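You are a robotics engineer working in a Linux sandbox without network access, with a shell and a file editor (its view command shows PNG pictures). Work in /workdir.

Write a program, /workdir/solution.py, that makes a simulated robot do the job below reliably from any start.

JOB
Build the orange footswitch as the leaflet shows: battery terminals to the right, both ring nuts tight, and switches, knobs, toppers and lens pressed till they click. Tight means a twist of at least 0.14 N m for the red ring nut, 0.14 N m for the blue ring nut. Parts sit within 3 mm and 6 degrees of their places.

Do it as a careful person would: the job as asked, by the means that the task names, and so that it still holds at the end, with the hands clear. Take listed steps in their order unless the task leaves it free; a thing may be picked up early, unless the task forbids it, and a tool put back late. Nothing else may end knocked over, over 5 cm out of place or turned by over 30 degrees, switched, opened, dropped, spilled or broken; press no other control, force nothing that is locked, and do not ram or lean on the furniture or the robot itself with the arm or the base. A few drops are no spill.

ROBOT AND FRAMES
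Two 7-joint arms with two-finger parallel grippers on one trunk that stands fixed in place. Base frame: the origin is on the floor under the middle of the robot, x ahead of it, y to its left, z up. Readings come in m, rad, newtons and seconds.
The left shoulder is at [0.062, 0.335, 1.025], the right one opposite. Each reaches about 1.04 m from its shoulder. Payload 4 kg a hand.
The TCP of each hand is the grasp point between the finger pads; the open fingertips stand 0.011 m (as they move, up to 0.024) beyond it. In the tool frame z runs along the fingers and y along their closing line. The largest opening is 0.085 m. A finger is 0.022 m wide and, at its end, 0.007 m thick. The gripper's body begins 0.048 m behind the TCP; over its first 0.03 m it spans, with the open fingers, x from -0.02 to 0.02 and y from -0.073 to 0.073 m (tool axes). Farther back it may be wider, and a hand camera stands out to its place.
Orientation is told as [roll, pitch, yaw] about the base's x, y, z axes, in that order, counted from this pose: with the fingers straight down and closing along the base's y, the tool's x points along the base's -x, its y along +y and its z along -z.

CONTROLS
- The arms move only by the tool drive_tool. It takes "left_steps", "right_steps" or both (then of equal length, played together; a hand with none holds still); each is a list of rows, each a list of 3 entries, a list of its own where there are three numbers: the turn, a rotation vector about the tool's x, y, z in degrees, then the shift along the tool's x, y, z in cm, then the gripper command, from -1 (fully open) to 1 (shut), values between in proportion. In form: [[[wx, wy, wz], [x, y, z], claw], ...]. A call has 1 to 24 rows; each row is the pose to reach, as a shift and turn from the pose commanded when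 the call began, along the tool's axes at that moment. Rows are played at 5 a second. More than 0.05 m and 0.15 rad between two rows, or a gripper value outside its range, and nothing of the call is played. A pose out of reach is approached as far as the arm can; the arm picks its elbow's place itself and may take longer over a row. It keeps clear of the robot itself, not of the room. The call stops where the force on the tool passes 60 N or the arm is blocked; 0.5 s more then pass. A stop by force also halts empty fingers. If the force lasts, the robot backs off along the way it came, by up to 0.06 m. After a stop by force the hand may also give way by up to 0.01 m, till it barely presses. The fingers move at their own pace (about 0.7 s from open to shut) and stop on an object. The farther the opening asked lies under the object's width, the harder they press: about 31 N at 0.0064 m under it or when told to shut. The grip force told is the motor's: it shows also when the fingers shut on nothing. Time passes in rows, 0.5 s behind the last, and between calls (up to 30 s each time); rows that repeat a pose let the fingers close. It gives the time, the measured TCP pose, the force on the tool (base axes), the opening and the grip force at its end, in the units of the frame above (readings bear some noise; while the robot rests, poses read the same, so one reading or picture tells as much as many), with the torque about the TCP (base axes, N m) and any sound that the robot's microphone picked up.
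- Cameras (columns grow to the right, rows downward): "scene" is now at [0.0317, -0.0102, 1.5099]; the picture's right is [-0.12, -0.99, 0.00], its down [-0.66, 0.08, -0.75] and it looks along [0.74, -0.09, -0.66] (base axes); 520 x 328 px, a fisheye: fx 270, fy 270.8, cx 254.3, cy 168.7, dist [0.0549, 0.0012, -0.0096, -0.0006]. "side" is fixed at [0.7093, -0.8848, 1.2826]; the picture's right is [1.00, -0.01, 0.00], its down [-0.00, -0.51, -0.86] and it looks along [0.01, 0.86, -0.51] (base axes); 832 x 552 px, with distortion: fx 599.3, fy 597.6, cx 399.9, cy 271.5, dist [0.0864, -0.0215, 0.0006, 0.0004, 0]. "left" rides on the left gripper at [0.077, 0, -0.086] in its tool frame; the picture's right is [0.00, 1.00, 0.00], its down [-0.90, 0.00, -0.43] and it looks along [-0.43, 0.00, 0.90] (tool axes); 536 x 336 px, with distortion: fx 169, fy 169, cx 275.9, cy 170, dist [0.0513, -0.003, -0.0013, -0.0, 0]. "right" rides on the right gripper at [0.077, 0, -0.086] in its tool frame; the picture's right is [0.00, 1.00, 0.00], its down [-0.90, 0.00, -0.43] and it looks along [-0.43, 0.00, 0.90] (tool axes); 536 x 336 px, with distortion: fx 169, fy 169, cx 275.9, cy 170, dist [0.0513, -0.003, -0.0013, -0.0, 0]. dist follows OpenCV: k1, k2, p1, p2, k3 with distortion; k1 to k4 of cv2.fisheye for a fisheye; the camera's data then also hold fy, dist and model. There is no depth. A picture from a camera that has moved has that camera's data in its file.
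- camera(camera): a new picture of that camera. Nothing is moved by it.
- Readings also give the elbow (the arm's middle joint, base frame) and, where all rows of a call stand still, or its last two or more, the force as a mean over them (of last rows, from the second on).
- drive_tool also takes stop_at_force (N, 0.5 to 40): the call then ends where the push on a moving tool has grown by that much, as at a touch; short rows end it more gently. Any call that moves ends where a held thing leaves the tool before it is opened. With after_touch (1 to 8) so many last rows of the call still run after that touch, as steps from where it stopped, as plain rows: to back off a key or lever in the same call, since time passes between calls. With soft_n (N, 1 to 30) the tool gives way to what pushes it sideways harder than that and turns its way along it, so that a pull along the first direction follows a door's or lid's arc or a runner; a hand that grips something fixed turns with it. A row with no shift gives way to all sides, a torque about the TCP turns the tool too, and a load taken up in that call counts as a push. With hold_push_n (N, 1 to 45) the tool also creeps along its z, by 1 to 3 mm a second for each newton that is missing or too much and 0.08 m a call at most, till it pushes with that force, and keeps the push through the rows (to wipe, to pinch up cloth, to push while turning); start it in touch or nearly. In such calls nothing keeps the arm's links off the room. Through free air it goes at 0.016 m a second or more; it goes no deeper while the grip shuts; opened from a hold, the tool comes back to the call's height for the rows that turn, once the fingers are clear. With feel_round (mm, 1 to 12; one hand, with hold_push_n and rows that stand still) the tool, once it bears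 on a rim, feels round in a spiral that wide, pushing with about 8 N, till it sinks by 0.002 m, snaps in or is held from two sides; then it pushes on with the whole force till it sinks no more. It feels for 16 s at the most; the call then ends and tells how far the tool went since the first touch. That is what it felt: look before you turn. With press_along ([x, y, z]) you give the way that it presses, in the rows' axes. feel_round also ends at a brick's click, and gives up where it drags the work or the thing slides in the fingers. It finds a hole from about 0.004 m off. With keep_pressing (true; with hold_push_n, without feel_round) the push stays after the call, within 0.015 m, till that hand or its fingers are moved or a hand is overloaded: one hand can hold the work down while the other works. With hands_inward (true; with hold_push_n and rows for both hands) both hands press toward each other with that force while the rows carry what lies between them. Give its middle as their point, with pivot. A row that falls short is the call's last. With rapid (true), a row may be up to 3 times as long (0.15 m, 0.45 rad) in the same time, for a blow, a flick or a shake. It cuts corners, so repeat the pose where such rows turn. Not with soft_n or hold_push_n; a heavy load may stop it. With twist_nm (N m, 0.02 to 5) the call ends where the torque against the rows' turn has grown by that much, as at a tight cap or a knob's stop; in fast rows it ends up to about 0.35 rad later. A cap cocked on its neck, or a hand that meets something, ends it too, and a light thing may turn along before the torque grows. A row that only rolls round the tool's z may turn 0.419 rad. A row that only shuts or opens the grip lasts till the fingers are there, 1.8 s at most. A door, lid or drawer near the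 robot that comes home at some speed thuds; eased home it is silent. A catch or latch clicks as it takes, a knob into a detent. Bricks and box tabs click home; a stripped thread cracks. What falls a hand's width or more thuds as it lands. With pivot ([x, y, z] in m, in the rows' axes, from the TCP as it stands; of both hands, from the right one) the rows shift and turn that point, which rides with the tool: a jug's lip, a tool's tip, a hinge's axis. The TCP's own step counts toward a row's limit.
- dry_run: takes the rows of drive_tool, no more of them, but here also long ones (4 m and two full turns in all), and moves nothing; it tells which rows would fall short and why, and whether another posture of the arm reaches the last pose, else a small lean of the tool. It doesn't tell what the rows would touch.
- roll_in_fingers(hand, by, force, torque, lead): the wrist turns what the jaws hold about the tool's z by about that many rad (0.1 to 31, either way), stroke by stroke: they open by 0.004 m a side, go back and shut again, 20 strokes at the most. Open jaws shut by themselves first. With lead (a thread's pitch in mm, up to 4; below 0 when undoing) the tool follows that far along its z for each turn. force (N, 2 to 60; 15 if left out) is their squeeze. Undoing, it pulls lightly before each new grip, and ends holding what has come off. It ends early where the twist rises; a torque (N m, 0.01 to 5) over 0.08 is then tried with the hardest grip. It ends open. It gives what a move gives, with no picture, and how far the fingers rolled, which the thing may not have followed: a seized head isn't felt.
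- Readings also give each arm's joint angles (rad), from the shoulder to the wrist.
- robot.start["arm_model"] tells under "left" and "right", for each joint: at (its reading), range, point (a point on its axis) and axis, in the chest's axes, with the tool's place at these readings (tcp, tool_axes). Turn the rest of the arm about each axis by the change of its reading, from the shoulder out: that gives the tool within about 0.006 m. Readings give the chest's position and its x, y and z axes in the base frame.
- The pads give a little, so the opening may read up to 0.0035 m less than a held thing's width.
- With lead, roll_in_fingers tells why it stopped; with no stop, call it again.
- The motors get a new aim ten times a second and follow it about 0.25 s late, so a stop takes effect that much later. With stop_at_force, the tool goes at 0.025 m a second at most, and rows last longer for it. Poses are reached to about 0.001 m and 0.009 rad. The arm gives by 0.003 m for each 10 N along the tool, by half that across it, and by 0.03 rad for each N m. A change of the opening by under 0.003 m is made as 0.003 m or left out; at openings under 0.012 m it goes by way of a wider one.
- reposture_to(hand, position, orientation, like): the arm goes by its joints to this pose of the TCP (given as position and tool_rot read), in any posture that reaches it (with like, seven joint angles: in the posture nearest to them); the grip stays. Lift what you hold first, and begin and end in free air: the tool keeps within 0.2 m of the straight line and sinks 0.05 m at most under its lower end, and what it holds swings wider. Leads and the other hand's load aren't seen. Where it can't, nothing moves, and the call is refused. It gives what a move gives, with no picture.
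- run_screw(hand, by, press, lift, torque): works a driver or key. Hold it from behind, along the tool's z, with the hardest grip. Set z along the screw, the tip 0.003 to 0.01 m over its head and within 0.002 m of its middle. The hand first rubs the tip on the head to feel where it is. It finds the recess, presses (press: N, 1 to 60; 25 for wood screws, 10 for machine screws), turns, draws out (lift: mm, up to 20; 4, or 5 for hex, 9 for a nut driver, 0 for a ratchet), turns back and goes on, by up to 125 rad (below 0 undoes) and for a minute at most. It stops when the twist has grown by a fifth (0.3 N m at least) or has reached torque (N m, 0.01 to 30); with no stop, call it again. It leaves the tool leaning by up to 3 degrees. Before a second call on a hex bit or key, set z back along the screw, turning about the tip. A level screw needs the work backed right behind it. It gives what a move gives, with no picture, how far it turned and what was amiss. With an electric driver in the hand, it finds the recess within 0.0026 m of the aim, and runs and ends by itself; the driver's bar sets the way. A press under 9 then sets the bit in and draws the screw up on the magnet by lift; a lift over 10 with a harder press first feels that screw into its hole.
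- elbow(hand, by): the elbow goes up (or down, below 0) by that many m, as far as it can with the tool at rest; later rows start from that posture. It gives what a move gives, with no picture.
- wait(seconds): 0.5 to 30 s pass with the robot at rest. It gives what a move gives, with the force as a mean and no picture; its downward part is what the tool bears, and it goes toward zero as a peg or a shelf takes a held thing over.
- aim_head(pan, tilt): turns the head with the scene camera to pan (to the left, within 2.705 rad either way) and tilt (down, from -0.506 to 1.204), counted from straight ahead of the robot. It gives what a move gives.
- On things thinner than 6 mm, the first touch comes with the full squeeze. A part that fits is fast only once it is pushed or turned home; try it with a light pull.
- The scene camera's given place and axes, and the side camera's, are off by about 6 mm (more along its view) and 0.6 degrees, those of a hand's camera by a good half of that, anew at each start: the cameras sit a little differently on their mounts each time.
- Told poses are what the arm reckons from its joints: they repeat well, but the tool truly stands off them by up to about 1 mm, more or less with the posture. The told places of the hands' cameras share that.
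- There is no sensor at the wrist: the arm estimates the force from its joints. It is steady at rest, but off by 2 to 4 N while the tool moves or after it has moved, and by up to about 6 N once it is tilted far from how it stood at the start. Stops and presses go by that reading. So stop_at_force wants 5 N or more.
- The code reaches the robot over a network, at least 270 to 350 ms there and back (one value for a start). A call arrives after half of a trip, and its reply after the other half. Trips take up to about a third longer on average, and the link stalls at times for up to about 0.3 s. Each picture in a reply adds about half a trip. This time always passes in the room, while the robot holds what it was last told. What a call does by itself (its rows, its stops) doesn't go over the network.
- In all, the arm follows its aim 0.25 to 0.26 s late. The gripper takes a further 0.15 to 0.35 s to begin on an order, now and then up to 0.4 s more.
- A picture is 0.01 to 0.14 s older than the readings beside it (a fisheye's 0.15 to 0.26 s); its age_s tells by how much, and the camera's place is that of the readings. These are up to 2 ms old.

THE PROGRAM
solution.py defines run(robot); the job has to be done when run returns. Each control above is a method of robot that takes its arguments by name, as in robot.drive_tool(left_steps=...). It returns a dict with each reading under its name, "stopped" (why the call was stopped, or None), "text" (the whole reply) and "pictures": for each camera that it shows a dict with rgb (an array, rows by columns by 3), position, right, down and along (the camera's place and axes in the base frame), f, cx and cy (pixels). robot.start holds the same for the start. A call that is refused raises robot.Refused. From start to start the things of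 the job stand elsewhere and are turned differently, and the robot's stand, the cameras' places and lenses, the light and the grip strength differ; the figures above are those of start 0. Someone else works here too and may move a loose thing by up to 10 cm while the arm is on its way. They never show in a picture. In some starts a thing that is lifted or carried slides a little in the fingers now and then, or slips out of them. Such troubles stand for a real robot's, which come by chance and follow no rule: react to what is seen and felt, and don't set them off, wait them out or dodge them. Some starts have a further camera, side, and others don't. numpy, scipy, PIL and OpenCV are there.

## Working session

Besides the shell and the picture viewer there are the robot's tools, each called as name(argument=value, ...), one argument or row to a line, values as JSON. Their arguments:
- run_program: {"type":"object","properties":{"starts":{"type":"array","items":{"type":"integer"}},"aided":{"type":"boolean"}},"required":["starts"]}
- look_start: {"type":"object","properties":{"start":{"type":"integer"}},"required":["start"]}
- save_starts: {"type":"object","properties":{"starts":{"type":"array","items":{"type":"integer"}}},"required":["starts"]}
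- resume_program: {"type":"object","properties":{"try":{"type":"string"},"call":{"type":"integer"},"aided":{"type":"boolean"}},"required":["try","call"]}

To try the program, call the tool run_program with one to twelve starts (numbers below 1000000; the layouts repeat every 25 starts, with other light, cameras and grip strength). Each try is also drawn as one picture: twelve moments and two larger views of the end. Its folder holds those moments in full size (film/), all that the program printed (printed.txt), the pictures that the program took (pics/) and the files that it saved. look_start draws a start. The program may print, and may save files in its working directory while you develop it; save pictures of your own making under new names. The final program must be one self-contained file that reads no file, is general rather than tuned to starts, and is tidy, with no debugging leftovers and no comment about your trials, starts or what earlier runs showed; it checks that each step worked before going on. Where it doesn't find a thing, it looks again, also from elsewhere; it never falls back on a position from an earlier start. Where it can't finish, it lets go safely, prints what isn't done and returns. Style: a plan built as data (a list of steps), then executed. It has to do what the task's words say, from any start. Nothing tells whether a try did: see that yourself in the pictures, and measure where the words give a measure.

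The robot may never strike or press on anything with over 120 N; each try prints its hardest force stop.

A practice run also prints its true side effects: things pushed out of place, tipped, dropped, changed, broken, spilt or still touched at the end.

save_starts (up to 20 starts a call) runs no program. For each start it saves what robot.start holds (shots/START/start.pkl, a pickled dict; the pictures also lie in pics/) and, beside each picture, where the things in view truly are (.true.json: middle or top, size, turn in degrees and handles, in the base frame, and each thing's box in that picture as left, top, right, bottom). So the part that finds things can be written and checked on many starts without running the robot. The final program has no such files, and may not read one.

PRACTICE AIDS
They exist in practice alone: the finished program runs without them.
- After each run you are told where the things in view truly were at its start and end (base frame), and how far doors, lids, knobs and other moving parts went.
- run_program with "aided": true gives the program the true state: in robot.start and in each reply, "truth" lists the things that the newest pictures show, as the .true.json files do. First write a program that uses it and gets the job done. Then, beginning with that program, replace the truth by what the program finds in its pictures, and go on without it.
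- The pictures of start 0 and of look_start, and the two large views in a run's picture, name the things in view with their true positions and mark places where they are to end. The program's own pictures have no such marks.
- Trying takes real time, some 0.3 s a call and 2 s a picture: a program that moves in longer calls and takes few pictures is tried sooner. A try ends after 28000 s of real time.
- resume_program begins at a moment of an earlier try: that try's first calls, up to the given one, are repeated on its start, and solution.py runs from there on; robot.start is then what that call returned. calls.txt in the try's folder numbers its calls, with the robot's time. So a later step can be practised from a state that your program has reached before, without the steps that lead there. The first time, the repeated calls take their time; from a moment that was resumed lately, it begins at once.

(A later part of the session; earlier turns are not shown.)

run_program(
  starts=[45,70,95,145,170,195,47,72,97,172,197,9022],
  aided=true,
)

```text
start 45: the program ran to its end; ended at 140 s after 57 calls; force stops 0; side effects: none; picture: runs/030_start45/film.png
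truly, at the start (base frame, m): green battery middle [0.845, 0.303, 0.758], turned 89.0 degrees; nylon washer middle [0.786, -0.24, 0.766], turned -90.0 degrees; nylon washer middle [0.786, -0.32, 0.766], turned -90.0 degrees; circuit card middle [0.681, 0.16, 0.781], turned -90.0 degrees; orange cover middle [0.837, 0.012, 0.775], turned 116.0 degrees; red stomp switch middle [0.793, 0.361, 0.759], turned 147.0 degrees; red ring nut middle [0.721, -0.24, 0.761], turned -90.0 degrees; red switch topper middle [0.507, -0.246, 0.751], turned -28.0 degrees; blue stomp switch middle [0.641, 0.348, 0.767], turned 108.0 degrees; blue ring nut middle [0.73, -0.291, 0.761], turned -139.0 degrees; blue switch topper middle [0.691, -0.373, 0.763], turned 92.0 degrees; fluted knob middle [0.79, -0.396, 0.766], turned 148.0 degrees; fluted knob middle [0.707, -0.421, 0.766], turned 72.0 degrees; fluted knob middle [0.62, -0.389, 0.766], turned -54.0 degrees; yellow lens middle [0.531, -0.34, 0.751], turned -102.0 degrees; footswitch plate middle [0.696, -0.05, 0.772], turned -90.0 degrees
truly, at the end (base frame, m): green battery middle [0.845, 0.303, 0.758], turned 89.0 degrees; nylon washer middle [0.786, -0.24, 0.766], turned -90.0 degrees; nylon washer middle [0.786, -0.32, 0.766], turned -90.0 degrees; circuit card middle [0.681, 0.16, 0.781], turned -90.0 degrees; orange cover middle [0.837, 0.012, 0.775], turned 116.0 degrees; red stomp switch middle [0.793, 0.361, 0.759], turned 147.0 degrees; red ring nut middle [0.721, -0.24, 0.761], turned -90.0 degrees; red switch topper middle [0.507, -0.246, 0.751], turned -28.0 degrees; blue stomp switch middle [0.641, 0.348, 0.767], turned 108.0 degrees; blue ring nut middle [0.73, -0.291, 0.761], turned -139.0 degrees; blue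 switch topper middle [0.691, -0.373, 0.763], turned 92.0 degrees; fluted knob middle [0.79, -0.396, 0.766], turned 148.0 degrees; fluted knob middle [0.707, -0.421, 0.766], turned 72.0 degrees; fluted knob middle [0.62, -0.389, 0.766], turned -54.0 degrees; yellow lens middle [0.531, -0.34, 0.751], turned -102.0 degrees; teal t-shirt middle [0.684, 0.491, 0.789], its own corners (two of the hem, then the upper outer ends) [[0.692, 0.398, 0.748], [0.665, 0.502, 0.747], [0.813, 0.411, 0.757], [0.624, 0.422, 0.746]], the middle of its top edge [0.716, 0.602, 0.75], 12% lying open
done

start 70: the program ran to its end; ended at 147 s after 59 calls; force stops 0; side effects: none; picture: runs/030_start70/film.png
truly, at the start (base frame, m): green battery middle [0.845, 0.303, 0.758], turned 89.0 degrees; nylon washer middle [0.786, -0.24, 0.766], turned -90.0 degrees; nylon washer middle [0.786, -0.32, 0.766], turned -90.0 degrees; circuit card middle [0.681, 0.16, 0.781], turned -90.0 degrees; orange cover middle [0.837, 0.012, 0.775], turned 116.0 degrees; red stomp switch middle [0.793, 0.362, 0.759], turned 147.0 degrees; red ring nut middle [0.721, -0.24, 0.761], turned -90.0 degrees; red switch topper middle [0.508, -0.246, 0.751], turned -28.0 degrees; blue stomp switch middle [0.64, 0.348, 0.767], turned 108.0 degrees; blue ring nut middle [0.73, -0.291, 0.761], turned -139.0 degrees; blue switch topper middle [0.691, -0.373, 0.763], turned 92.0 degrees; fluted knob middle [0.79, -0.396, 0.766], turned 148.0 degrees; fluted knob middle [0.707, -0.421, 0.766], turned 72.0 degrees; fluted knob middle [0.62, -0.389, 0.766], turned -54.0 degrees; yellow lens middle [0.531, -0.34, 0.751], turned -102.0 degrees; folded teal t-shirt middle [0.707, -0.632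, 0.774], turned -89.0 degrees
truly, at the end (base frame, m): green battery middle [0.845, 0.303, 0.758], turned 89.0 degrees; nylon washer middle [0.786, -0.24, 0.766], turned -90.0 degrees; nylon washer middle [0.786, -0.32, 0.766], turned -90.0 degrees; circuit card middle [0.681, 0.16, 0.781], turned -90.0 degrees; orange cover middle [0.837, 0.012, 0.775], turned 116.0 degrees; red stomp switch middle [0.793, 0.362, 0.759], turned 147.0 degrees; red ring nut middle [0.721, -0.24, 0.761], turned -90.0 degrees; red switch topper middle [0.508, -0.246, 0.751], turned -28.0 degrees; blue stomp switch middle [0.64, 0.348, 0.767], turned 108.0 degrees; blue ring nut middle [0.73, -0.291, 0.761], turned -139.0 degrees; blue switch topper middle [0.691, -0.373, 0.763], turned 92.0 degrees; fluted knob middle [0.79, -0.396, 0.766], turned 148.0 degrees; fluted knob middle [0.707, -0.421, 0.766], turned 72.0 degrees; fluted knob middle [0.62, -0.389, 0.766], turned -54.0 degrees; yellow lens middle [0.531, -0.34, 0.751], turned -102.0 degrees; teal t-shirt middle [0.683, 0.492, 0.789], its own corners (two of the hem, then the upper outer ends) [[0.692, 0.398, 0.748], [0.664, 0.502, 0.747], [0.812, 0.411, 0.757], [0.624, 0.423, 0.746]], the middle of its top edge [0.716, 0.602, 0.75], 12% lying open
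done

start 95: the program ran to its end; ended at 137 s after 55 calls; force stops 0; side effects: none; picture: runs/030_start95/film.png
truly, at the start (base frame, m): green battery middle [0.845, 0.303, 0.758], turned 89.0 degrees; nylon washer middle [0.786, -0.24, 0.766], turned -90.0 degrees; nylon washer middle [0.786, -0.32, 0.766], turned -90.0 degrees; circuit card middle [0.681, 0.16, 0.781], turned -90.0 degrees; orange cover middle [0.837, 0.012, 0.775], turned 116.0 degrees; red stomp switch middle [0.793, 0.361, 0.759], turned 147.0 degrees; red ring nut middle [0.721, -0.24, 0.761], turned -90.0 degrees; red switch topper middle [0.507, -0.246, 0.751], turned -28.0 degrees; blue stomp switch middle [0.641, 0.348, 0.767], turned 108.0 degrees; blue ring nut middle [0.73, -0.291, 0.761], turned -139.0 degrees; blue switch topper middle [0.691, -0.373, 0.763], turned 92.0 degrees; fluted knob middle [0.79, -0.396, 0.766], turned 148.0 degrees; fluted knob middle [0.707, -0.421, 0.766], turned 72.0 degrees; fluted knob middle [0.62, -0.389, 0.766], turned -54.0 degrees; yellow lens middle [0.531, -0.34, 0.751], turned -102.0 degrees; footswitch plate middle [0.696, -0.05, 0.772], turned -90.0 degrees
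truly, at the end (base frame, m): green battery middle [0.845, 0.303, 0.758], turned 89.0 degrees; nylon washer middle [0.786, -0.24, 0.766], turned -90.0 degrees; nylon washer middle [0.786, -0.32, 0.766], turned -90.0 degrees; circuit card middle [0.681, 0.16, 0.781], turned -90.0 degrees; orange cover middle [0.837, 0.012, 0.775], turned 116.0 degrees; red stomp switch middle [0.793, 0.361, 0.759], turned 147.0 degrees; red ring nut middle [0.721, -0.24, 0.761], turned -90.0 degrees; red switch topper middle [0.507, -0.246, 0.751], turned -28.0 degrees; blue stomp switch middle [0.641, 0.348, 0.767], turned 108.0 degrees; blue ring nut middle [0.73, -0.291, 0.761], turned -139.0 degrees; blue switch topper middle [0.691, -0.373, 0.763], turned 92.0 degrees; fluted knob middle [0.79, -0.396, 0.766], turned 148.0 degrees; fluted knob middle [0.707, -0.421, 0.766], turned 72.0 degrees; fluted knob middle [0.62, -0.389, 0.766], turned -54.0 degrees; yellow lens middle [0.531, -0.34, 0.751], turned -102.0 degrees; teal t-shirt middle [0.684, 0.491, 0.789], its own corners (two of the hem, then the upper outer ends) [[0.692, 0.398, 0.748], [0.665, 0.502, 0.747], [0.813, 0.411, 0.757], [0.624, 0.422, 0.746]], the middle of its top edge [0.716, 0.602, 0.75], 12% lying open
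done

start 145: the program ran to its end; ended at 143 s after 57 calls; force stops 0; side effects: none; picture: runs/030_start145/film.png
truly, at the start (base frame, m): green battery middle [0.845, 0.303, 0.758], turned 89.0 degrees; nylon washer middle [0.786, -0.24, 0.766], turned -90.0 degrees; nylon washer middle [0.786, -0.32, 0.766], turned -90.0 degrees; circuit card middle [0.681, 0.16, 0.781], turned -90.0 degrees; orange cover middle [0.837, 0.012, 0.775], turned 116.0 degrees; red stomp switch middle [0.793, 0.361, 0.759], turned 147.0 degrees; red ring nut middle [0.721, -0.24, 0.761], turned -90.0 degrees; red switch topper middle [0.507, -0.246, 0.751], turned -28.0 degrees; blue stomp switch middle [0.641, 0.348, 0.767], turned 108.0 degrees; blue ring nut middle [0.73, -0.291, 0.761], turned -139.0 degrees; blue switch topper middle [0.691, -0.373, 0.763], turned 92.0 degrees; fluted knob middle [0.79, -0.396, 0.766], turned 148.0 degrees; fluted knob middle [0.707, -0.421, 0.766], turned 72.0 degrees; fluted knob middle [0.62, -0.389, 0.766], turned -54.0 degrees; yellow lens middle [0.531, -0.34, 0.751], turned -102.0 degrees; footswitch plate middle [0.696, -0.05, 0.772], turned -90.0 degrees
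truly, at the end (base frame, m): green battery middle [0.845, 0.303, 0.758], turned 89.0 degrees; nylon washer middle [0.786, -0.24, 0.766], turned -90.0 degrees; nylon washer middle [0.786, -0.32, 0.766], turned -90.0 degrees; circuit card middle [0.681, 0.16, 0.781], turned -90.0 degrees; orange cover middle [0.837, 0.012, 0.775], turned 116.0 degrees; red stomp switch middle [0.793, 0.361, 0.759], turned 147.0 degrees; red ring nut middle [0.721, -0.24, 0.761], turned -90.0 degrees; red switch topper middle [0.507, -0.246, 0.751], turned -28.0 degrees; blue stomp switch middle [0.641, 0.348, 0.767], turned 108.0 degrees; blue ring nut middle [0.73, -0.291, 0.761], turned -139.0 degrees; blue switch topper middle [0.691, -0.373, 0.763], turned 92.0 degrees; fluted knob middle [0.79, -0.396, 0.766], turned 148.0 degrees; fluted knob middle [0.707, -0.421, 0.766], turned 72.0 degrees; fluted knob middle [0.62, -0.389, 0.766], turned -54.0 degrees; yellow lens middle [0.531, -0.34, 0.751], turned -102.0 degrees; teal t-shirt middle [0.684, 0.491, 0.789], its own corners (two of the hem, then the upper outer ends) [[0.692, 0.398, 0.748], [0.665, 0.502, 0.747], [0.813, 0.411, 0.757], [0.624, 0.422, 0.746]], the middle of its top edge [0.716, 0.602, 0.75], 12% lying open
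done

start 170: the program ran to its end; ended at 143 s after 57 calls; force stops 0; side effects: none; picture: runs/030_start170/film.png
truly, at the start (base frame, m): green battery middle [0.845, 0.303, 0.758], turned 89.0 degrees; nylon washer middle [0.786, -0.24, 0.766], turned -90.0 degrees; nylon washer middle [0.786, -0.32, 0.766], turned -90.0 degrees; circuit card middle [0.681, 0.16, 0.781], turned -90.0 degrees; orange cover middle [0.837, 0.012, 0.775], turned 116.0 degrees; red stomp switch middle [0.793, 0.361, 0.759], turned 147.0 degrees; red ring nut middle [0.721, -0.24, 0.761], turned -90.0 degrees; red switch topper middle [0.507, -0.246, 0.751], turned -28.0 degrees; blue stomp switch middle [0.641, 0.348, 0.767], turned 108.0 degrees; blue ring nut middle [0.73, -0.291, 0.761], turned -139.0 degrees; blue switch topper middle [0.691, -0.373, 0.763], turned 92.0 degrees; fluted knob middle [0.79, -0.396, 0.766], turned 148.0 degrees; fluted knob middle [0.707, -0.421, 0.766], turned 72.0 degrees; fluted knob middle [0.62, -0.389, 0.766], turned -54.0 degrees; yellow lens middle [0.531, -0.34, 0.751], turned -102.0 degrees; footswitch plate middle [0.696, -0.05, 0.772], turned -90.0 degrees
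truly, at the end (base frame, m): green battery middle [0.845, 0.303, 0.758], turned 89.0 degrees; nylon washer middle [0.786, -0.24, 0.766], turned -90.0 degrees; nylon washer middle [0.786, -0.32, 0.766], turned -90.0 degrees; circuit card middle [0.681, 0.16, 0.781], turned -90.0 degrees; orange cover middle [0.837, 0.012, 0.775], turned 116.0 degrees; red stomp switch middle [0.793, 0.361, 0.759], turned 147.0 degrees; red ring nut middle [0.721, -0.24, 0.761], turned -90.0 degrees; red switch topper middle [0.507, -0.246, 0.751], turned -28.0 degrees; blue stomp switch middle [0.641, 0.348, 0.767], turned 108.0 degrees; blue ring nut middle [0.73, -0.291, 0.761], turned -139.0 degrees; blue switch topper middle [0.691, -0.373, 0.763], turned 92.0 degrees; fluted knob middle [0.79, -0.396, 0.766], turned 148.0 degrees; fluted knob middle [0.707, -0.421, 0.766], turned 72.0 degrees; fluted knob middle [0.62, -0.389, 0.766], turned -54.0 degrees; yellow lens middle [0.531, -0.34, 0.751], turned -102.0 degrees; teal t-shirt middle [0.684, 0.491, 0.789], its own corners (two of the hem, then the upper outer ends) [[0.692, 0.398, 0.748], [0.665, 0.502, 0.747], [0.813, 0.411, 0.757], [0.624, 0.422, 0.746]], the middle of its top edge [0.716, 0.602, 0.75], 12% lying open
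done

start 195: the program ran to its end; ended at 145 s after 57 calls; force stops 0; side effects: none; picture: runs/030_start195/film.png
truly, at the start (base frame, m): green battery middle [0.845, 0.303, 0.758], turned 89.0 degrees; nylon washer middle [0.786, -0.24, 0.766], turned -90.0 degrees; nylon washer middle [0.786, -0.32, 0.766], turned -90.0 degrees; circuit card middle [0.681, 0.16, 0.781], turned -90.0 degrees; orange cover middle [0.837, 0.012, 0.775], turned 116.0 degrees; red stomp switch middle [0.793, 0.361, 0.759], turned 147.0 degrees; red ring nut middle [0.721, -0.24, 0.761], turned -90.0 degrees; red switch topper middle [0.507, -0.246, 0.751], turned -28.0 degrees; blue stomp switch middle [0.641, 0.348, 0.767], turned 108.0 degrees; blue ring nut middle [0.73, -0.291, 0.761], turned -139.0 degrees; blue switch topper middle [0.691, -0.373, 0.763], turned 92.0 degrees; fluted knob middle [0.79, -0.396, 0.766], turned 148.0 degrees; fluted knob middle [0.707, -0.421, 0.766], turned 72.0 degrees; fluted knob middle [0.62, -0.389, 0.766], turned -54.0 degrees; yellow lens middle [0.531, -0.34, 0.751], turned -102.0 degrees; footswitch plate middle [0.696, -0.05, 0.772], turned -90.0 degrees
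truly, at the end (base frame, m): green battery middle [0.845, 0.303, 0.758], turned 89.0 degrees; nylon washer middle [0.786, -0.24, 0.766], turned -90.0 degrees; nylon washer middle [0.786, -0.32, 0.766], turned -90.0 degrees; circuit card middle [0.681, 0.16, 0.781], turned -90.0 degrees; orange cover middle [0.837, 0.012, 0.775], turned 116.0 degrees; red stomp switch middle [0.793, 0.361, 0.759], turned 147.0 degrees; red ring nut middle [0.721, -0.24, 0.761], turned -90.0 degrees; red switch topper middle [0.507, -0.246, 0.751], turned -28.0 degrees; blue stomp switch middle [0.641, 0.348, 0.767], turned 108.0 degrees; blue ring nut middle [0.73, -0.291, 0.761], turned -139.0 degrees; blue switch topper middle [0.691, -0.373, 0.763], turned 92.0 degrees; fluted knob middle [0.79, -0.396, 0.766], turned 148.0 degrees; fluted knob middle [0.707, -0.421, 0.766], turned 72.0 degrees; fluted knob middle [0.62, -0.389, 0.766], turned -54.0 degrees; yellow lens middle [0.531, -0.34, 0.751], turned -102.0 degrees; teal t-shirt middle [0.684, 0.491, 0.789], its own corners (two of the hem, then the upper outer ends) [[0.692, 0.398, 0.748], [0.665, 0.502, 0.747], [0.813, 0.411, 0.757], [0.624, 0.422, 0.746]], the middle of its top edge [0.716, 0.602, 0.75], 12% lying open
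done

start 47: the program ran to its end; ended at 325 s after 155 calls; force stops 0; side effects: none; picture: runs/030_start47/film.png
truly, at the start (base frame, m): green battery middle [0.815, 0.301, 0.765], turned -11.0 degrees; nylon washer middle [0.786, -0.24, 0.766], turned -90.0 degrees; nylon washer middle [0.786, -0.32, 0.766], turned -90.0 degrees; circuit card middle [0.681, 0.16, 0.781], turned -90.0 degrees; orange cover middle [0.847, 0.173, 0.772], turned 92.0 degrees; red stomp switch middle [0.739, 0.338, 0.767], turned 31.0 degrees; red ring nut middle [0.677, -0.193, 0.761], turned 31.0 degrees; red switch topper middle [0.563, -0.276, 0.763], turned -171.0 degrees; blue stomp switch middle [0.6, 0.36, 0.761], turned 161.0 degrees; blue ring nut middle [0.604, -0.318, 0.761], turned 127.0 degrees; blue switch topper middle [0.505, -0.348, 0.751], turned -3.0 degrees; fluted knob middle [0.778, -0.36, 0.766], turned 33.0 degrees; fluted knob middle [0.726, -0.36, 0.766], turned -80.0 degrees; fluted knob middle [0.66, -0.368, 0.766], turned 43.0 degrees; yellow lens middle [0.516, -0.377, 0.752], turned -170.0 degrees; folded teal t-shirt middle [0.707, -0.633, 0.774], turned -89.0 degrees
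truly, at the end (base frame, m): green battery middle [0.815, 0.301, 0.765], turned -11.0 degrees; nylon washer middle [0.786, -0.24, 0.766], turned -90.0 degrees; nylon washer middle [0.786, -0.32, 0.766], turned -90.0 degrees; circuit card middle [0.681, 0.16, 0.781], turned -90.0 degrees; orange cover middle [0.847, 0.173, 0.772], turned 92.0 degrees; red stomp switch middle [0.739, 0.338, 0.767], turned 31.0 degrees; red ring nut middle [0.677, -0.193, 0.761], turned 31.0 degrees; red switch topper middle [0.563, -0.276, 0.763], turned -171.0 degrees; blue stomp switch middle [0.6, 0.36, 0.761], turned 161.0 degrees; blue ring nut middle [0.604, -0.318, 0.761], turned 127.0 degrees; blue switch topper middle [0.505, -0.348, 0.751], turned -3.0 degrees; fluted knob middle [0.778, -0.36, 0.766], turned 33.0 degrees; fluted knob middle [0.726, -0.36, 0.766], turned -80.0 degrees; fluted knob middle [0.66, -0.368, 0.766], turned 43.0 degrees; yellow lens middle [0.616, -0.252, 0.763], turned -56.0 degrees; teal t-shirt middle [0.684, 0.491, 0.789], its own corners (two of the hem, then the upper outer ends) [[0.692, 0.398, 0.748], [0.665, 0.502, 0.747], [0.813, 0.411, 0.757], [0.624, 0.422, 0.746]], the middle of its top edge [0.716, 0.602, 0.75], 12% lying open
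h[done:], opening, settle=2, late=late - done)
    ~~~~~~~~~^^^^^^^^^^^^^^^^^^^^^^^^^^^^^^^^^^^^^^^^^^^^^^^^^^
  File "solution.py", line 1015, in move
    raise Setback(f"the {self.hand} arm was stopped: {stopped}")
<run_path>.Setback: the right arm was stopped: out of reach, approached as far as the arm can: row 3 (row 3: joint 7 at its end (1 is at the shoulder); short by 0.016 m and 0.14 rad)

start 72: the program ran to its end; ended at 447 s after 224 calls; force stops 0; side effects: none; picture: runs/030_start72/film.png
truly, at the start (base frame, m): green battery middle [0.815, 0.301, 0.765], turned -11.0 degrees; nylon washer middle [0.786, -0.24, 0.766], turned -90.0 degrees; nylon washer middle [0.786, -0.32, 0.766], turned -90.0 degrees; circuit card middle [0.681, 0.16, 0.781], turned -90.0 degrees; orange cover middle [0.847, 0.173, 0.772], turned 92.0 degrees; red stomp switch middle [0.739, 0.338, 0.767], turned 31.0 degrees; red ring nut middle [0.677, -0.193, 0.761], turned 31.0 degrees; red switch topper middle [0.563, -0.276, 0.763], turned -171.0 degrees; blue stomp switch middle [0.6, 0.36, 0.761], turned 161.0 degrees; blue ring nut middle [0.604, -0.318, 0.761], turned 127.0 degrees; blue switch topper middle [0.505, -0.348, 0.751], turned -3.0 degrees; fluted knob middle [0.778, -0.36, 0.766], turned 33.0 degrees; fluted knob middle [0.726, -0.36, 0.766], turned -80.0 degrees; fluted knob middle [0.66, -0.368, 0.766], turned 43.0 degrees; yellow lens middle [0.516, -0.377, 0.752], turned -170.0 degrees; footswitch plate middle [0.696, -0.05, 0.772], turned -90.0 degrees
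truly, at the end (base frame, m): green battery middle [0.815, 0.301, 0.765], turned -11.0 degrees; nylon washer middle [0.786, -0.24, 0.766], turned -90.0 degrees; nylon washer middle [0.786, -0.32, 0.766], turned -90.0 degrees; circuit card middle [0.681, 0.16, 0.781], turned -90.0 degrees; orange cover middle [0.847, 0.173, 0.772], turned 92.0 degrees; red stomp switch middle [0.739, 0.338, 0.767], turned 31.0 degrees; red ring nut middle [0.677, -0.193, 0.761], turned 31.0 degrees; red switch topper middle [0.563, -0.276, 0.763], turned -171.0 degrees; blue stomp switch middle [0.6, 0.36, 0.761], turned 161.0 degrees; blue ring nut middle [0.604, -0.318, 0.761], turned 127.0 degrees; blue switch topper middle [0.505, -0.347, 0.751], turned -4.0 degrees; fluted knob middle [0.778, -0.36, 0.766], turned 33.0 degrees; fluted knob middle [0.726, -0.36, 0.766], turned -80.0 degrees; fluted knob middle [0.66, -0.368, 0.766], turned 43.0 degrees; yellow lens middle [0.644, -0.252, 0.763], turned -102.0 degrees; teal t-shirt middle [0.684, 0.491, 0.789], its own corners (two of the hem, then the upper outer ends) [[0.692, 0.398, 0.748], [0.665, 0.502, 0.747], [0.813, 0.411, 0.757], [0.624, 0.422, 0.746]], the middle of its top edge [0.716, 0.602, 0.75], 12% lying open
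done

start 97: the program ran to its end; ended at 440 s after 191 calls; force stops 0; side effects: none; picture: runs/030_start97/film.png
truly, at the start (base frame, m): green battery middle [0.815, 0.301, 0.765], turned -11.0 degrees; nylon washer middle [0.786, -0.24, 0.766], turned -90.0 degrees; nylon washer middle [0.786, -0.32, 0.766], turned -90.0 degrees; circuit card middle [0.681, 0.16, 0.781], turned -90.0 degrees; orange cover middle [0.847, 0.173, 0.772], turned 92.0 degrees; red stomp switch middle [0.739, 0.338, 0.767], turned 31.0 degrees; red ring nut middle [0.677, -0.193, 0.761], turned 31.0 degrees; red switch topper middle [0.563, -0.276, 0.763], turned -171.0 degrees; blue stomp switch middle [0.6, 0.36, 0.761], turned 161.0 degrees; blue ring nut middle [0.604, -0.318, 0.761], turned 127.0 degrees; blue switch topper middle [0.505, -0.348, 0.751], turned -3.0 degrees; fluted knob middle [0.778, -0.36, 0.766], turned 33.0 degrees; fluted knob middle [0.726, -0.36, 0.766], turned -80.0 degrees; fluted knob middle [0.66, -0.368, 0.766], turned 43.0 degrees; yellow lens middle [0.516, -0.377, 0.752], turned -170.0 degrees; footswitch plate middle [0.696, -0.05, 0.772], turned -90.0 degrees
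truly, at the end (base frame, m): 
h[done:], opening, settle=2, late=late - done)
    ~~~~~~~~~^^^^^^^^^^^^^^^^^^^^^^^^^^^^^^^^^^^^^^^^^^^^^^^^^^
  File "solution.py", line 1015, in move
    raise Setback(f"the {self.hand} arm was stopped: {stopped}")
<run_path>.Setback: the right arm was stopped: out of reach, approached as far as the arm can: row 3 (row 3: joint 7 at its end (1 is at the shoulder); short by 0.016 m and 0.14 rad)

start 172: the program ran to its end; ended at 535 s after 259 calls; force stops 0; side effects: none; picture: runs/030_start172/film.png
truly, at the start (base frame, m): green battery middle [0.815, 0.301, 0.765], turned -11.0 degrees; nylon washer middle [0.786, -0.24, 0.766], turned -90.0 degrees; nylon washer middle [0.786, -0.32, 0.766], turned -90.0 degrees; circuit card middle [0.681, 0.16, 0.781], turned -90.0 degrees; orange cover middle [0.847, 0.173, 0.772], turned 92.0 degrees; red stomp switch middle [0.739, 0.338, 0.767], turned 31.0 degrees; red ring nut middle [0.677, -0.193, 0.761], turned 31.0 degrees; red switch topper middle [0.563, -0.276, 0.763], turned -171.0 degrees; blue stomp switch middle [0.6, 0.36, 0.761], turned 161.0 degrees; blue ring nut middle [0.604, -0.318, 0.761], turned 127.0 degrees; blue switch topper middle [0.505, -0.348, 0.751], turned -3.0 degrees; fluted knob middle [0.778, -0.36, 0.766], turned 33.0 degrees; fluted knob middle [0.726, -0.36, 0.766], turned -80.0 degrees; fluted knob middle [0.66, -0.368, 0.766], turned 43.0 degrees; yellow lens middle [0.516, -0.377, 0.752], turned -170.0 degrees; footswitch plate middle [0.696, -0.05, 0.772], turned -90.0 degrees
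truly, at the end (base frame, m): green battery middle [0.815, 0.301, 0.765], turned -11.0 degrees; nylon washer middle [0.786, -0.24, 0.766], turned -90.0 degrees; nylon washer middle [0.786, -0.32, 0.766], turned -90.0 degrees; circuit card middle [0.681, 0.16, 0.781], turned -90.0 degrees; orange cover middle [0.847, 0.173, 0.772], turned 92.0 degrees; red stomp switch middle [0.739, 0.338, 0.767], turned 31.0 degrees; red ring nut middle [0.677, -0.193, 0.761], turned 31.0 degrees; red switch topper middle [0.563, -0.276, 0.763], turned -171.0 degrees; blue stomp switch middle [0.6, 0.36, 0.761], turned 161.0 degrees; blue ring nut middle [0.604, -0.318, 0.761], turned 127.0 degrees; blue switch topper middle [0.505, -0.347, 0.751], turned -4.0 degrees; fluted knob middle [0.778, -0.36, 0.766], turned 33.0 degrees; fluted knob middle [0.726, -0.36, 0.766], turned -80.0 degrees; fluted knob middle [0.66, -0.368, 0.766], turned 43.0 degrees; yellow lens middle [0.618, -0.238, 0.763], turned 14.0 degrees; teal t-shirt middle [0.684, 0.491, 0.789], its own corners (two of the hem, then the upper outer ends) [[0.692, 0.398, 0.748], [0.665, 0.502, 0.747], [0.813, 0.411, 0.757], [0.624, 0.422, 0.746]], the middle of its top edge [0.716, 0.602, 0.75], 12% lying open
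h[done:], opening, settle=2, late=late - done)
    ~~~~~~~~~^^^^^^^^^^^^^^^^^^^^^^^^^^^^^^^^^^^^^^^^^^^^^^^^^^
  File "solution.py", line 1015, in move
    raise Setback(f"the {self.hand} arm was stopped: {stopped}")
<run_path>.Setback: the right arm was stopped: out of reach, approached as far as the arm can: row 3 (row 3: joint 7 at its end (1 is at the shoulder); short by 0.016 m and 0.14 rad)

start 197: the program ran to its end; ended at 887 s after 376 calls; force stops 0; side effects: none; picture: runs/030_start197/film.png
truly, at the start (base frame, m): green battery middle [0.815, 0.301, 0.765], turned -11.0 degrees; nylon washer middle [0.786, -0.24, 0.766], turned -90.0 degrees; nylon washer middle [0.786, -0.32, 0.766], turned -90.0 degrees; circuit card middle [0.681, 0.16, 0.781], turned -90.0 degrees; orange cover middle [0.847, 0.173, 0.772], turned 92.0 degrees; red stomp switch middle [0.739, 0.338, 0.767], turned 31.0 degrees; red ring nut middle [0.677, -0.193, 0.761], turned 31.0 degrees; red switch topper middle [0.563, -0.276, 0.763], turned -171.0 degrees; blue stomp switch middle [0.6, 0.36, 0.761], turned 161.0 degrees; blue ring nut middle [0.604, -0.318, 0.761], turned 127.0 degrees; blue switch topper middle [0.505, -0.348, 0.751], turned -3.0 degrees; fluted knob middle [0.778, -0.36, 0.766], turned 33.0 degrees; fluted knob middle [0.726, -0.36, 0.766], turned -80.0 degrees; fluted knob middle [0.66, -0.368, 0.766], turned 43.0 degrees; yellow lens middle [0.516, -0.377, 0.752], turned -170.0 degrees; footswitch plate middle [0.696, -0.05, 0.772], turned -90.0 degrees
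truly, at the end (base frame, m): 
done
Setback the lens isn't to be found
Setback the lens isn't to be found
Setback the lens isn't to be found

start 9022: the program ran to its end; ended at 610 s after 293 calls; force stops 0; side effects: none; picture: runs/030_start9022/film.png
truly, at the start (base frame, m): green battery middle [0.815, 0.301, 0.765], turned -11.0 degrees; nylon washer middle [0.786, -0.24, 0.766], turned -90.0 degrees; nylon washer middle [0.786, -0.32, 0.766], turned -90.0 degrees; circuit card middle [0.681, 0.16, 0.781], turned -90.0 degrees; orange cover middle [0.847, 0.173, 0.772], turned 92.0 degrees; red stomp switch middle [0.739, 0.338, 0.767], turned 31.0 degrees; red ring nut middle [0.677, -0.193, 0.761], turned 31.0 degrees; red switch topper middle [0.563, -0.276, 0.763], turned -171.0 degrees; blue stomp switch middle [0.6, 0.36, 0.761], turned 161.0 degrees; blue ring nut middle [0.604, -0.318, 0.761], turned 127.0 degrees; blue switch topper middle [0.505, -0.348, 0.751], turned -3.0 degrees; fluted knob middle [0.778, -0.36, 0.766], turned 33.0 degrees; fluted knob middle [0.726, -0.36, 0.766], turned -80.0 degrees; fluted knob middle [0.66, -0.368, 0.766], turned 43.0 degrees; yellow lens middle [0.516, -0.377, 0.752], turned -170.0 degrees; footswitch plate middle [0.696, -0.05, 0.772], turned -90.0 degrees
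truly, at the end (base frame, m): green battery middle [0.815, 0.301, 0.765], turned -11.0 degrees; nylon washer middle [0.786, -0.24, 0.766], turned -90.0 degrees; nylon washer middle [0.786, -0.32, 0.766], turned -90.0 degrees; circuit card middle [0.681, 0.16, 0.781], turned -90.0 degrees; orange cover middle [0.847, 0.173, 0.772], turned 92.0 degrees; red stomp switch middle [0.739, 0.338, 0.767], turned 31.0 degrees; red ring nut middle [0.677, -0.193, 0.761], turned 31.0 degrees; red switch topper middle [0.563, -0.276, 0.763], turned -171.0 degrees; blue stomp switch middle [0.6, 0.36, 0.761], turned 161.0 degrees; blue ring nut middle [0.604, -0.318, 0.761], turned 127.0 degrees; blue switch topper middle [0.506, -0.347, 0.751], turned -3.0 degrees; fluted knob middle [0.778, -0.36, 0.766], turned 33.0 degrees; fluted knob middle [0.726, -0.36, 0.766], turned -80.0 degrees; fluted knob middle [0.66, -0.368, 0.766], turned 43.0 degrees; yellow lens middle [0.632, -0.253, 0.764], turned -154.0 degrees; teal t-shirt middle [0.684, 0.491, 0.789], its own corners (two of the hem, then the upper outer ends) [[0.692, 0.398, 0.748], [0.665, 0.502, 0.747], [0.813, 0.411, 0.757], [0.624, 0.422, 0.746]], the middle of its top edge [0.716, 0.602, 0.75], 12% lying open
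done
```

```bash
cd /workdir/dev; for s in 47 72 97 172 197 9022; do echo "## $s"; grep -v "^plan\|^hover\|^grip\|^in hand\|^calib\|up \[.*\] yaw [-0-9]*$" ../runs/030_start$s/log.txt | grep "TRUE\|truth\|BROUGHT\|INJECT\|Setback\|wrong\|call" | sed 's/yellow lens//; s/yaw.*//' | cut -c1-110 | paste -sd'|' | sed 's/  */ /g' | cut -c1-1900; done; grep -B12 -A3 "joint 7" ../runs/030_start47/replies.txt | cut -c1-330 | tail -18
```

```text
## 47
 TRUE [-0.1 -0.9 0.4] tilt 117 117.0 | TRUE [-0.2 -1. 0.4] tilt 117 117.0 | truth [ 0. -0.1 -1.5] tilt 91 90.0 | TRUE [ 0.7 -0.8 0.8] tilt 87 90.0 | truth [ 0.5 -2.6 0.6] tilt 4 1.0 | TRUE [ 0.6 -1.2 1. ] tilt 0 0.0 | truth [ 0.3 -0.5 -0.4] tilt 17 16.9 |BROUGHT 0| TRUE [ 0.6 -1. 1. ] tilt 0 0.0 | truth [ 0.9 -0.6 -0.6] tilt 34 34.4 |BROUGHT 1| call 152 n: row 15 (row 15: joint 7 at its end (1 is at the shoulder); short by 0.001 m and 0.105 rad) []|Setback the right arm was stopped: out of reach, approached as far as the arm can: row 15 (row 15: joint 7 at | call 155 n: row 3 (row 3: joint 7 at its end (1 is at the shoulder); short by 0.016 m and 0.14 rad) []|Traceback (most recent call last):| raise Setback(f"the {self.hand} arm was stopped: {stopped}")|<run_path>.Setback: the right arm was stopped: out of reach, approached as far as the arm can: row 15 (row 15:|Traceback (most recent call last):| print('Setback',e);b.free_hands();b.survey()| raise Setback(f"the {self.hand} arm was stopped: {stopped}")|<run_path>.Setback: the right arm was stopped: out of reach, approached as far as the arm can: row 3 (row 3: j
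## 72
 TRUE [-1.2 -1.3 -0.7] tilt 117 117.0 | TRUE [-1.1 -1.5 -0.7] tilt 117 117.0 | truth [-0.4 -3.4 -1.5] tilt 90 90.0 | TRUE [-1.2 -1.4 -0.4] tilt 87 90.0 |INJECT flip| truth [-0.5 -2.4 3.7] tilt 177 0.0 | TRUE [-0.1 -1.5 0.2] tilt 180 155.0 | TRUE [-1.6 -1.5 -0.1] tilt 180 180.0 | truth [-0.6 -1.5 2. ] tilt 90 89.7 | TRUE [-0.8 -2.4 -0.4] tilt 87 90.0 | truth [ 0.2 -3.5 0.2] tilt 3 0.3 | TRUE [-0.7 -1.6 -0.1] tilt 0 0.0 | TRUE [-0.6 -1.5 -0.1] tilt 0 0.0 | truth [-0.6 0.1 -1.3] tilt 19 17.4 |BROUGHT 0| TRUE [-0.6 -0.6 -0.1] tilt 0 0.0 | truth [-0.2 -0.8 -1.4] tilt 34 34.4 |BROUGHT 1| TRUE [-0.8 -1.1 -0.1] tilt 0 0.0 | truth [ 0.1 -1.7 -0.3] tilt 26 25.9 |BROUGHT 2|===== end call 224 clock 447.1 real 648 cpu 62 MB 353
## 97
 TRUE [-0. -0.8 0.2] tilt 117 117.0 | TRUE [-0.1 -0.7 0.2] tilt 117 117.0 | call 58 stopped in row 1 (right hand): the held thing left the tool; the commanded pose is now the measured |wrong width 0.0|Setback the fingers met something at the lens|BROUGHT 1| call 188 n: row 17 (row 17: joint 7 at its end (1 is at the shoulder); short by 0.001 m and 0.122 rad) []|Setback the right arm was stopped: out of reach, approached as far as the arm can: row 17 (row 17: joint 7 at | call 191 n: row 3 (row 3: joint 7 at its end (1 is at the shoulder); short by 0.016 m and 0.14 rad) []|Traceback (most recent call last):| raise Setback(f"the {self.hand} arm was stopped: {stopped}")|<run_path>.Setback: the right arm was stopped: out of reach, approached as far as the arm can: row 17 (row 17:|Traceback (most recent call last):| print('Setback',e);b.free_hands();b.survey()| raise Setback(f"the {self.hand} arm was stopped: {stopped}")|<run_path>.Setback: the right arm was stopped: out of reach, approached as far as the arm can: row 3 (row 3: j
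## 172
 TRUE [-1.2 -1.6 0.3] tilt 117 117.0 | TRUE [-1.1 -1.4 0.3] tilt 117 117.0 | truth [-0.6 -1.6 -0.3] tilt 90 90.4 | TRUE [-0.6 -1.2 0.6] tilt 90 90.0 |INJECT flip| truth [ 0.1 -3.7 1.5] tilt 177 0.9 | TRUE [-1.2 -1.6 1.2] tilt 180 155.0 | TRUE [-0.6 -0.8 1.2] tilt 180 155.0 | truth [-0.9 -1.6 1.1] tilt 114 90.1 | TRUE [-1.1 -1.6 0.3] tilt 117 117.0 | TRUE [-1. -1.6 0.3] tilt 117 117.0 | truth [-0.2 -2.6 -2.5] tilt 88 90.2 | TRUE [-0.7 -1. 1.3] tilt 87 117.0 | TRUE [-0.4 -0.8 0.6] tilt 87 90.0 | TRUE [-0.4 -1. 0.6] tilt 87 90.0 | truth [-0.5 -3.5 -0.7] tilt 5 0.7 | TRUE [-0.5 -1. 0.8] tilt 0 0.0 | truth [-0.8 -1.1 -0.1] tilt 17 17.4 |BROUGHT 0| TRUE [-0.3 -1.2 0.8] tilt 0 0.0 | truth [ 1. -0.4 -0.8] tilt 34 34.5 |BROUGHT 1| call 256 n: row 15 (row 15: joint 7 at its end (1 is at the shoulder); short by 0.001 m and 0.14 rad) []|Setback the right arm was stopped: out of reach, approached as far as the arm can: row 15 (row 15: joint 7 at | call 259 n: row 3 (row 3: joint 7 at its end (1 is at the shoulder); short by 0.016 m and 0.14 rad) []|Traceback (most recent call last):| raise Setback(f"the {self.hand} arm was stopped: {stopped}")|<run_path>.Setback: the right arm was stopped: out of reach, approached as far as the arm can: row 15 (row 15:|Traceback (most recent call last):| print('Setback',e);b.free_hands();b.survey()| raise Setback(f"the {self.hand} arm was stopped: {stopped}")|<run_path>.Setback: the right arm was stopped: out of reach, approached as far as the arm can: row 3 (row 3: j
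## 197
 TRUE [ 0. -1.3 0.4] tilt 117 117.0 | TRUE [ 0.2 -1.3 0.4] tilt 117 117.0 |wrong width 0.0|Setback the lens isn't to be found|Setback the lens isn't to be found|Setback the lens isn't to be found|===== end call 376 clock 886.7 real 1246 cpu 149 MB 354
## 9022
 TRUE [-1.2 -0.6 -0.2] tilt 117 117.0 | TRUE [-1. -0.6 -0.2] tilt 117 117.0 | truth [-1. -0.8 -0.4] tilt 91 90.3 | TRUE [-0.3 -1.1 0.1] tilt 87 90.0 |INJECT flip| truth [-0.4 -1.7 1.8] tilt 179 0.9 | TRUE [-1.6 0.1 0.3] tilt 180 180.0 | TRUE [-1.4 0.3 0.3] tilt 180 180.0 | truth [-0.7 0.7 -0.1] tilt 90 89.9 | TRUE [ 0. -0.5 0.1] tilt 87 90.0 | truth [-0.3 -2.8 -2.8] tilt 5 0.8 | TRUE [ 0. -0.8 0.3] tilt 0 0.0 | TRUE [-0.2 -0.8 0.3] tilt 0 0.0 | truth [ 0. 0.1 -0.3] tilt 17 17.0 |BROUGHT 0| TRUE [-0.2 -0.5 0.3] tilt 0 0.0 | truth [-0.3 0.5 -1. ] tilt 34 34.7 |BROUGHT 1| TRUE [-1. -0.7 0.1] tilt 87 90.0 | truth [-0.1 -0.3 -0.1] tilt 87 90.4 | TRUE [-0.5 -1.2 0.1] tilt 90 90.0 | TRUE [-0.7 -0.9 0.1] tilt 90 90.0 | TRUE [-0.8 -0.9 0.1] tilt 90 90.0 | truth [ 0.2 -0.4 -2. ] tilt 0 0.2 | TRUE [-0.3 0.2 0.3] tilt 0 0.0 | truth [ 0.1 -0.2 -0.1] tilt 26 25.9 |BROUGHT 2|===== end call 293 clock 609.5 real 842 cpu 71 MB 352
140  right_steps=1 |t 293.8 [0.5993, -0.2502, 0.8143] [-0.597, 0.059, 1.656] [-0.6, 0.0, 0.0] [0.07, -0.36, 0.2] 0.04 0.0 [0.316, -0.311, 1.358] [0.094, 0.658, -0.166, 2.1, 2.337, 0.293, 2.328]
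141  right_steps=4 stop_at_force=20 |t 295.4 [0.5883, -0.252, 0.8311] [-0.597, 0.059, 1.656] [-1.2, -0.3, -0.6] [0.2, -0.53, -0.07] 0.04 0.0 [0.2959, -0.308, 1.3728] [0.115, 0.6, -0.138, 2.128, 2.307, 0.26, 2.346]
142  right_steps=10 |t 299.1 [0.5914, -0.2526, 0.825] [-0.251, -0.353, 0.644] [-0.8, -1.2, 0.0] [0.09, -0.25, 0.15] 0.0844 0.0 [0.278, -0.1722, 1.3478] [0.653, 0.686, 0.681, 1.981, 1.951, -0.361, 1.506]
143 elbow hand=right by=0.2 |t 301.0 [0.5911, -0.2526, 0.8245] [-0.251, -0.351, 0.646] [-1.1, -1.5, 0.2] [0.22, -0.1, 0.13] 0.0844 0.0 [0.2848, -0.221, 1.364] [0.473, 0.628, 0.408, 1.976, 2.306, -0.216, 1.203] right hand out of reach, approached as far as the arm can: row 1
144  right_steps=1 |t 302.1 [0.591, -0.2525, 0.8246] [-0.251, -0.353, 0.637] [-1.1, -1.2, 0.5] [0.28, -0.14, 0.06] 0.0844 0.0 [0.284, -0.2191, 1.3631] [0.483, 0.63, 0.419, 1.976, 2.304, -0.218, 1.192]
145  right_steps=15 |t 305.9 [0.5952, -0.2539, 0.8129] [0.121, -0.038, -1.293] [-0.4, 1.2, 1.0] [-0.24, -0.07, 0.11] 0.0844 0.1 [0.321, -0.106, 1.2681] [0.735, 0.942, 1.038, 1.649, 2.164, -0.991, -0.681]
146 elbow hand=right by=0.2 |t 308.4 [0.5951, -0.2534, 0.8126] [0.121, -0.038, -1.29] [-0.6, -0.1, 1.8] [-0.04, -0.16, -0.03] 0.0844 0.0 [0.327, -0.2308, 1.3341] [0.375, 0.738, 0.356, 1.637, 2.8, -0.698, -1.157] right hand out of reach, approached as far as the arm can: row 1
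147  right_steps=1 |t 309.5 [0.5951, -0.2538, 0.8124] [0.124, -0.032, -1.29] [0.6, 0.8, 1.0] [0.01, 0.06, -0.07] 0.0844 0.1 [0.327, -0.2321, 1.3341] [0.374, 0.738, 0.361, 1.639, 2.78, -0.698, -1.138]
148  right_steps=11 |t 312.6 [0.5966, -0.2544, 0.7845] [-0.002, 0.004, -2.095] [-0.3, -0.6, 0.4] [0.12, -0.11, 0.04] 0.0844 0.0 [0.357, -0.1799, 1.283] [0.489, 0.902, 0.628, 1.503, 2.527, -0.939, -1.766]
149 elbow hand=right by=0.2 |t 314.8 [0.597, -0.2541, 0.7849] [0.0, 0.004, -2.095] [-0.2, 0.0, 0.6] [0.08, -0.04, 0.05] 0.0844 0.1 [0.3662, -0.2749, 1.308] [0.195, 0.831, 0.099, 1.489, 3.035, -0.826, -2.15] right hand out of reach, approached as far as the arm can: row 1
150  right_steps=1 |t 315.8 [0.5967, -0.2544, 0.7835] [-0.002, 0.004, -2.095] [-0.2, -0.2, 0.6] [0.04, -0.08, 0.06] 0.0844 0.0 [0.3669, -0.2699, 1.307] [0.211, 0.834, 0.129, 1.491, 3.007, -0.826, -2.126]
  view 33 right (0.597,-0.255,0.784) 240/0/0
152  right_steps=22 |t 321.1 [0.6083, -0.2506, 0.8034] [-0.002, 0.0, 2.517] [-1.3, 0.2, 0.1] [-0.04, -0.3, -0.05] 0.0844 0.0 [0.3731, -0.05, 1.055] [0.759, 1.484, 1.768, 1.452, 1.635, -1.777, -3.06] right hand out of reach, approached as far as the arm can: row 15 (row 15: joint 7 at its end (1 is at the shoulder); short by 0.00
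153 elbow hand=right by=0.2 |t 322.4 [0.6081, -0.2508, 0.8038] [-0.002, -0.002, 2.517] [-1.6, 0.3, 0.0] [-0.06, -0.35, -0.04] 0.0844 0.1 [0.372, -0.0499, 1.061] [0.761, 1.47, 1.749, 1.452, 1.649, -1.759, -3.058] right hand out of reach, approached as far as the arm can: row 1
154  right_steps=1 |t 323.4 [0.6081, -0.2506, 0.8037] [-0.002, 0.0, 2.517] [-1.4, 0.2, 0.0] [0.0, -0.29, -0.05] 0.0844 0.0 [0.3729, -0.05, 1.0561] [0.761, 1.482, 1.766, 1.454, 1.637, -1.775, -3.058]
155  right_steps=17 |t 324.9 [0.6075, -0.2502, 0.831] [-0.002, -0.002, 2.517] [-1.3, 0.6, 0.4] [0.08, -0.28, -0.1] 0.0844 0.1 [0.3749, -0.054, 1.0641] [0.752, 1.463, 1.826, 1.431, 1.644, -1.84, -3.063] right hand out of reach, approached as far as the arm can: row 3 (row 3: joint 7 at its end (1 is at the shoulder); short by 0.0
```

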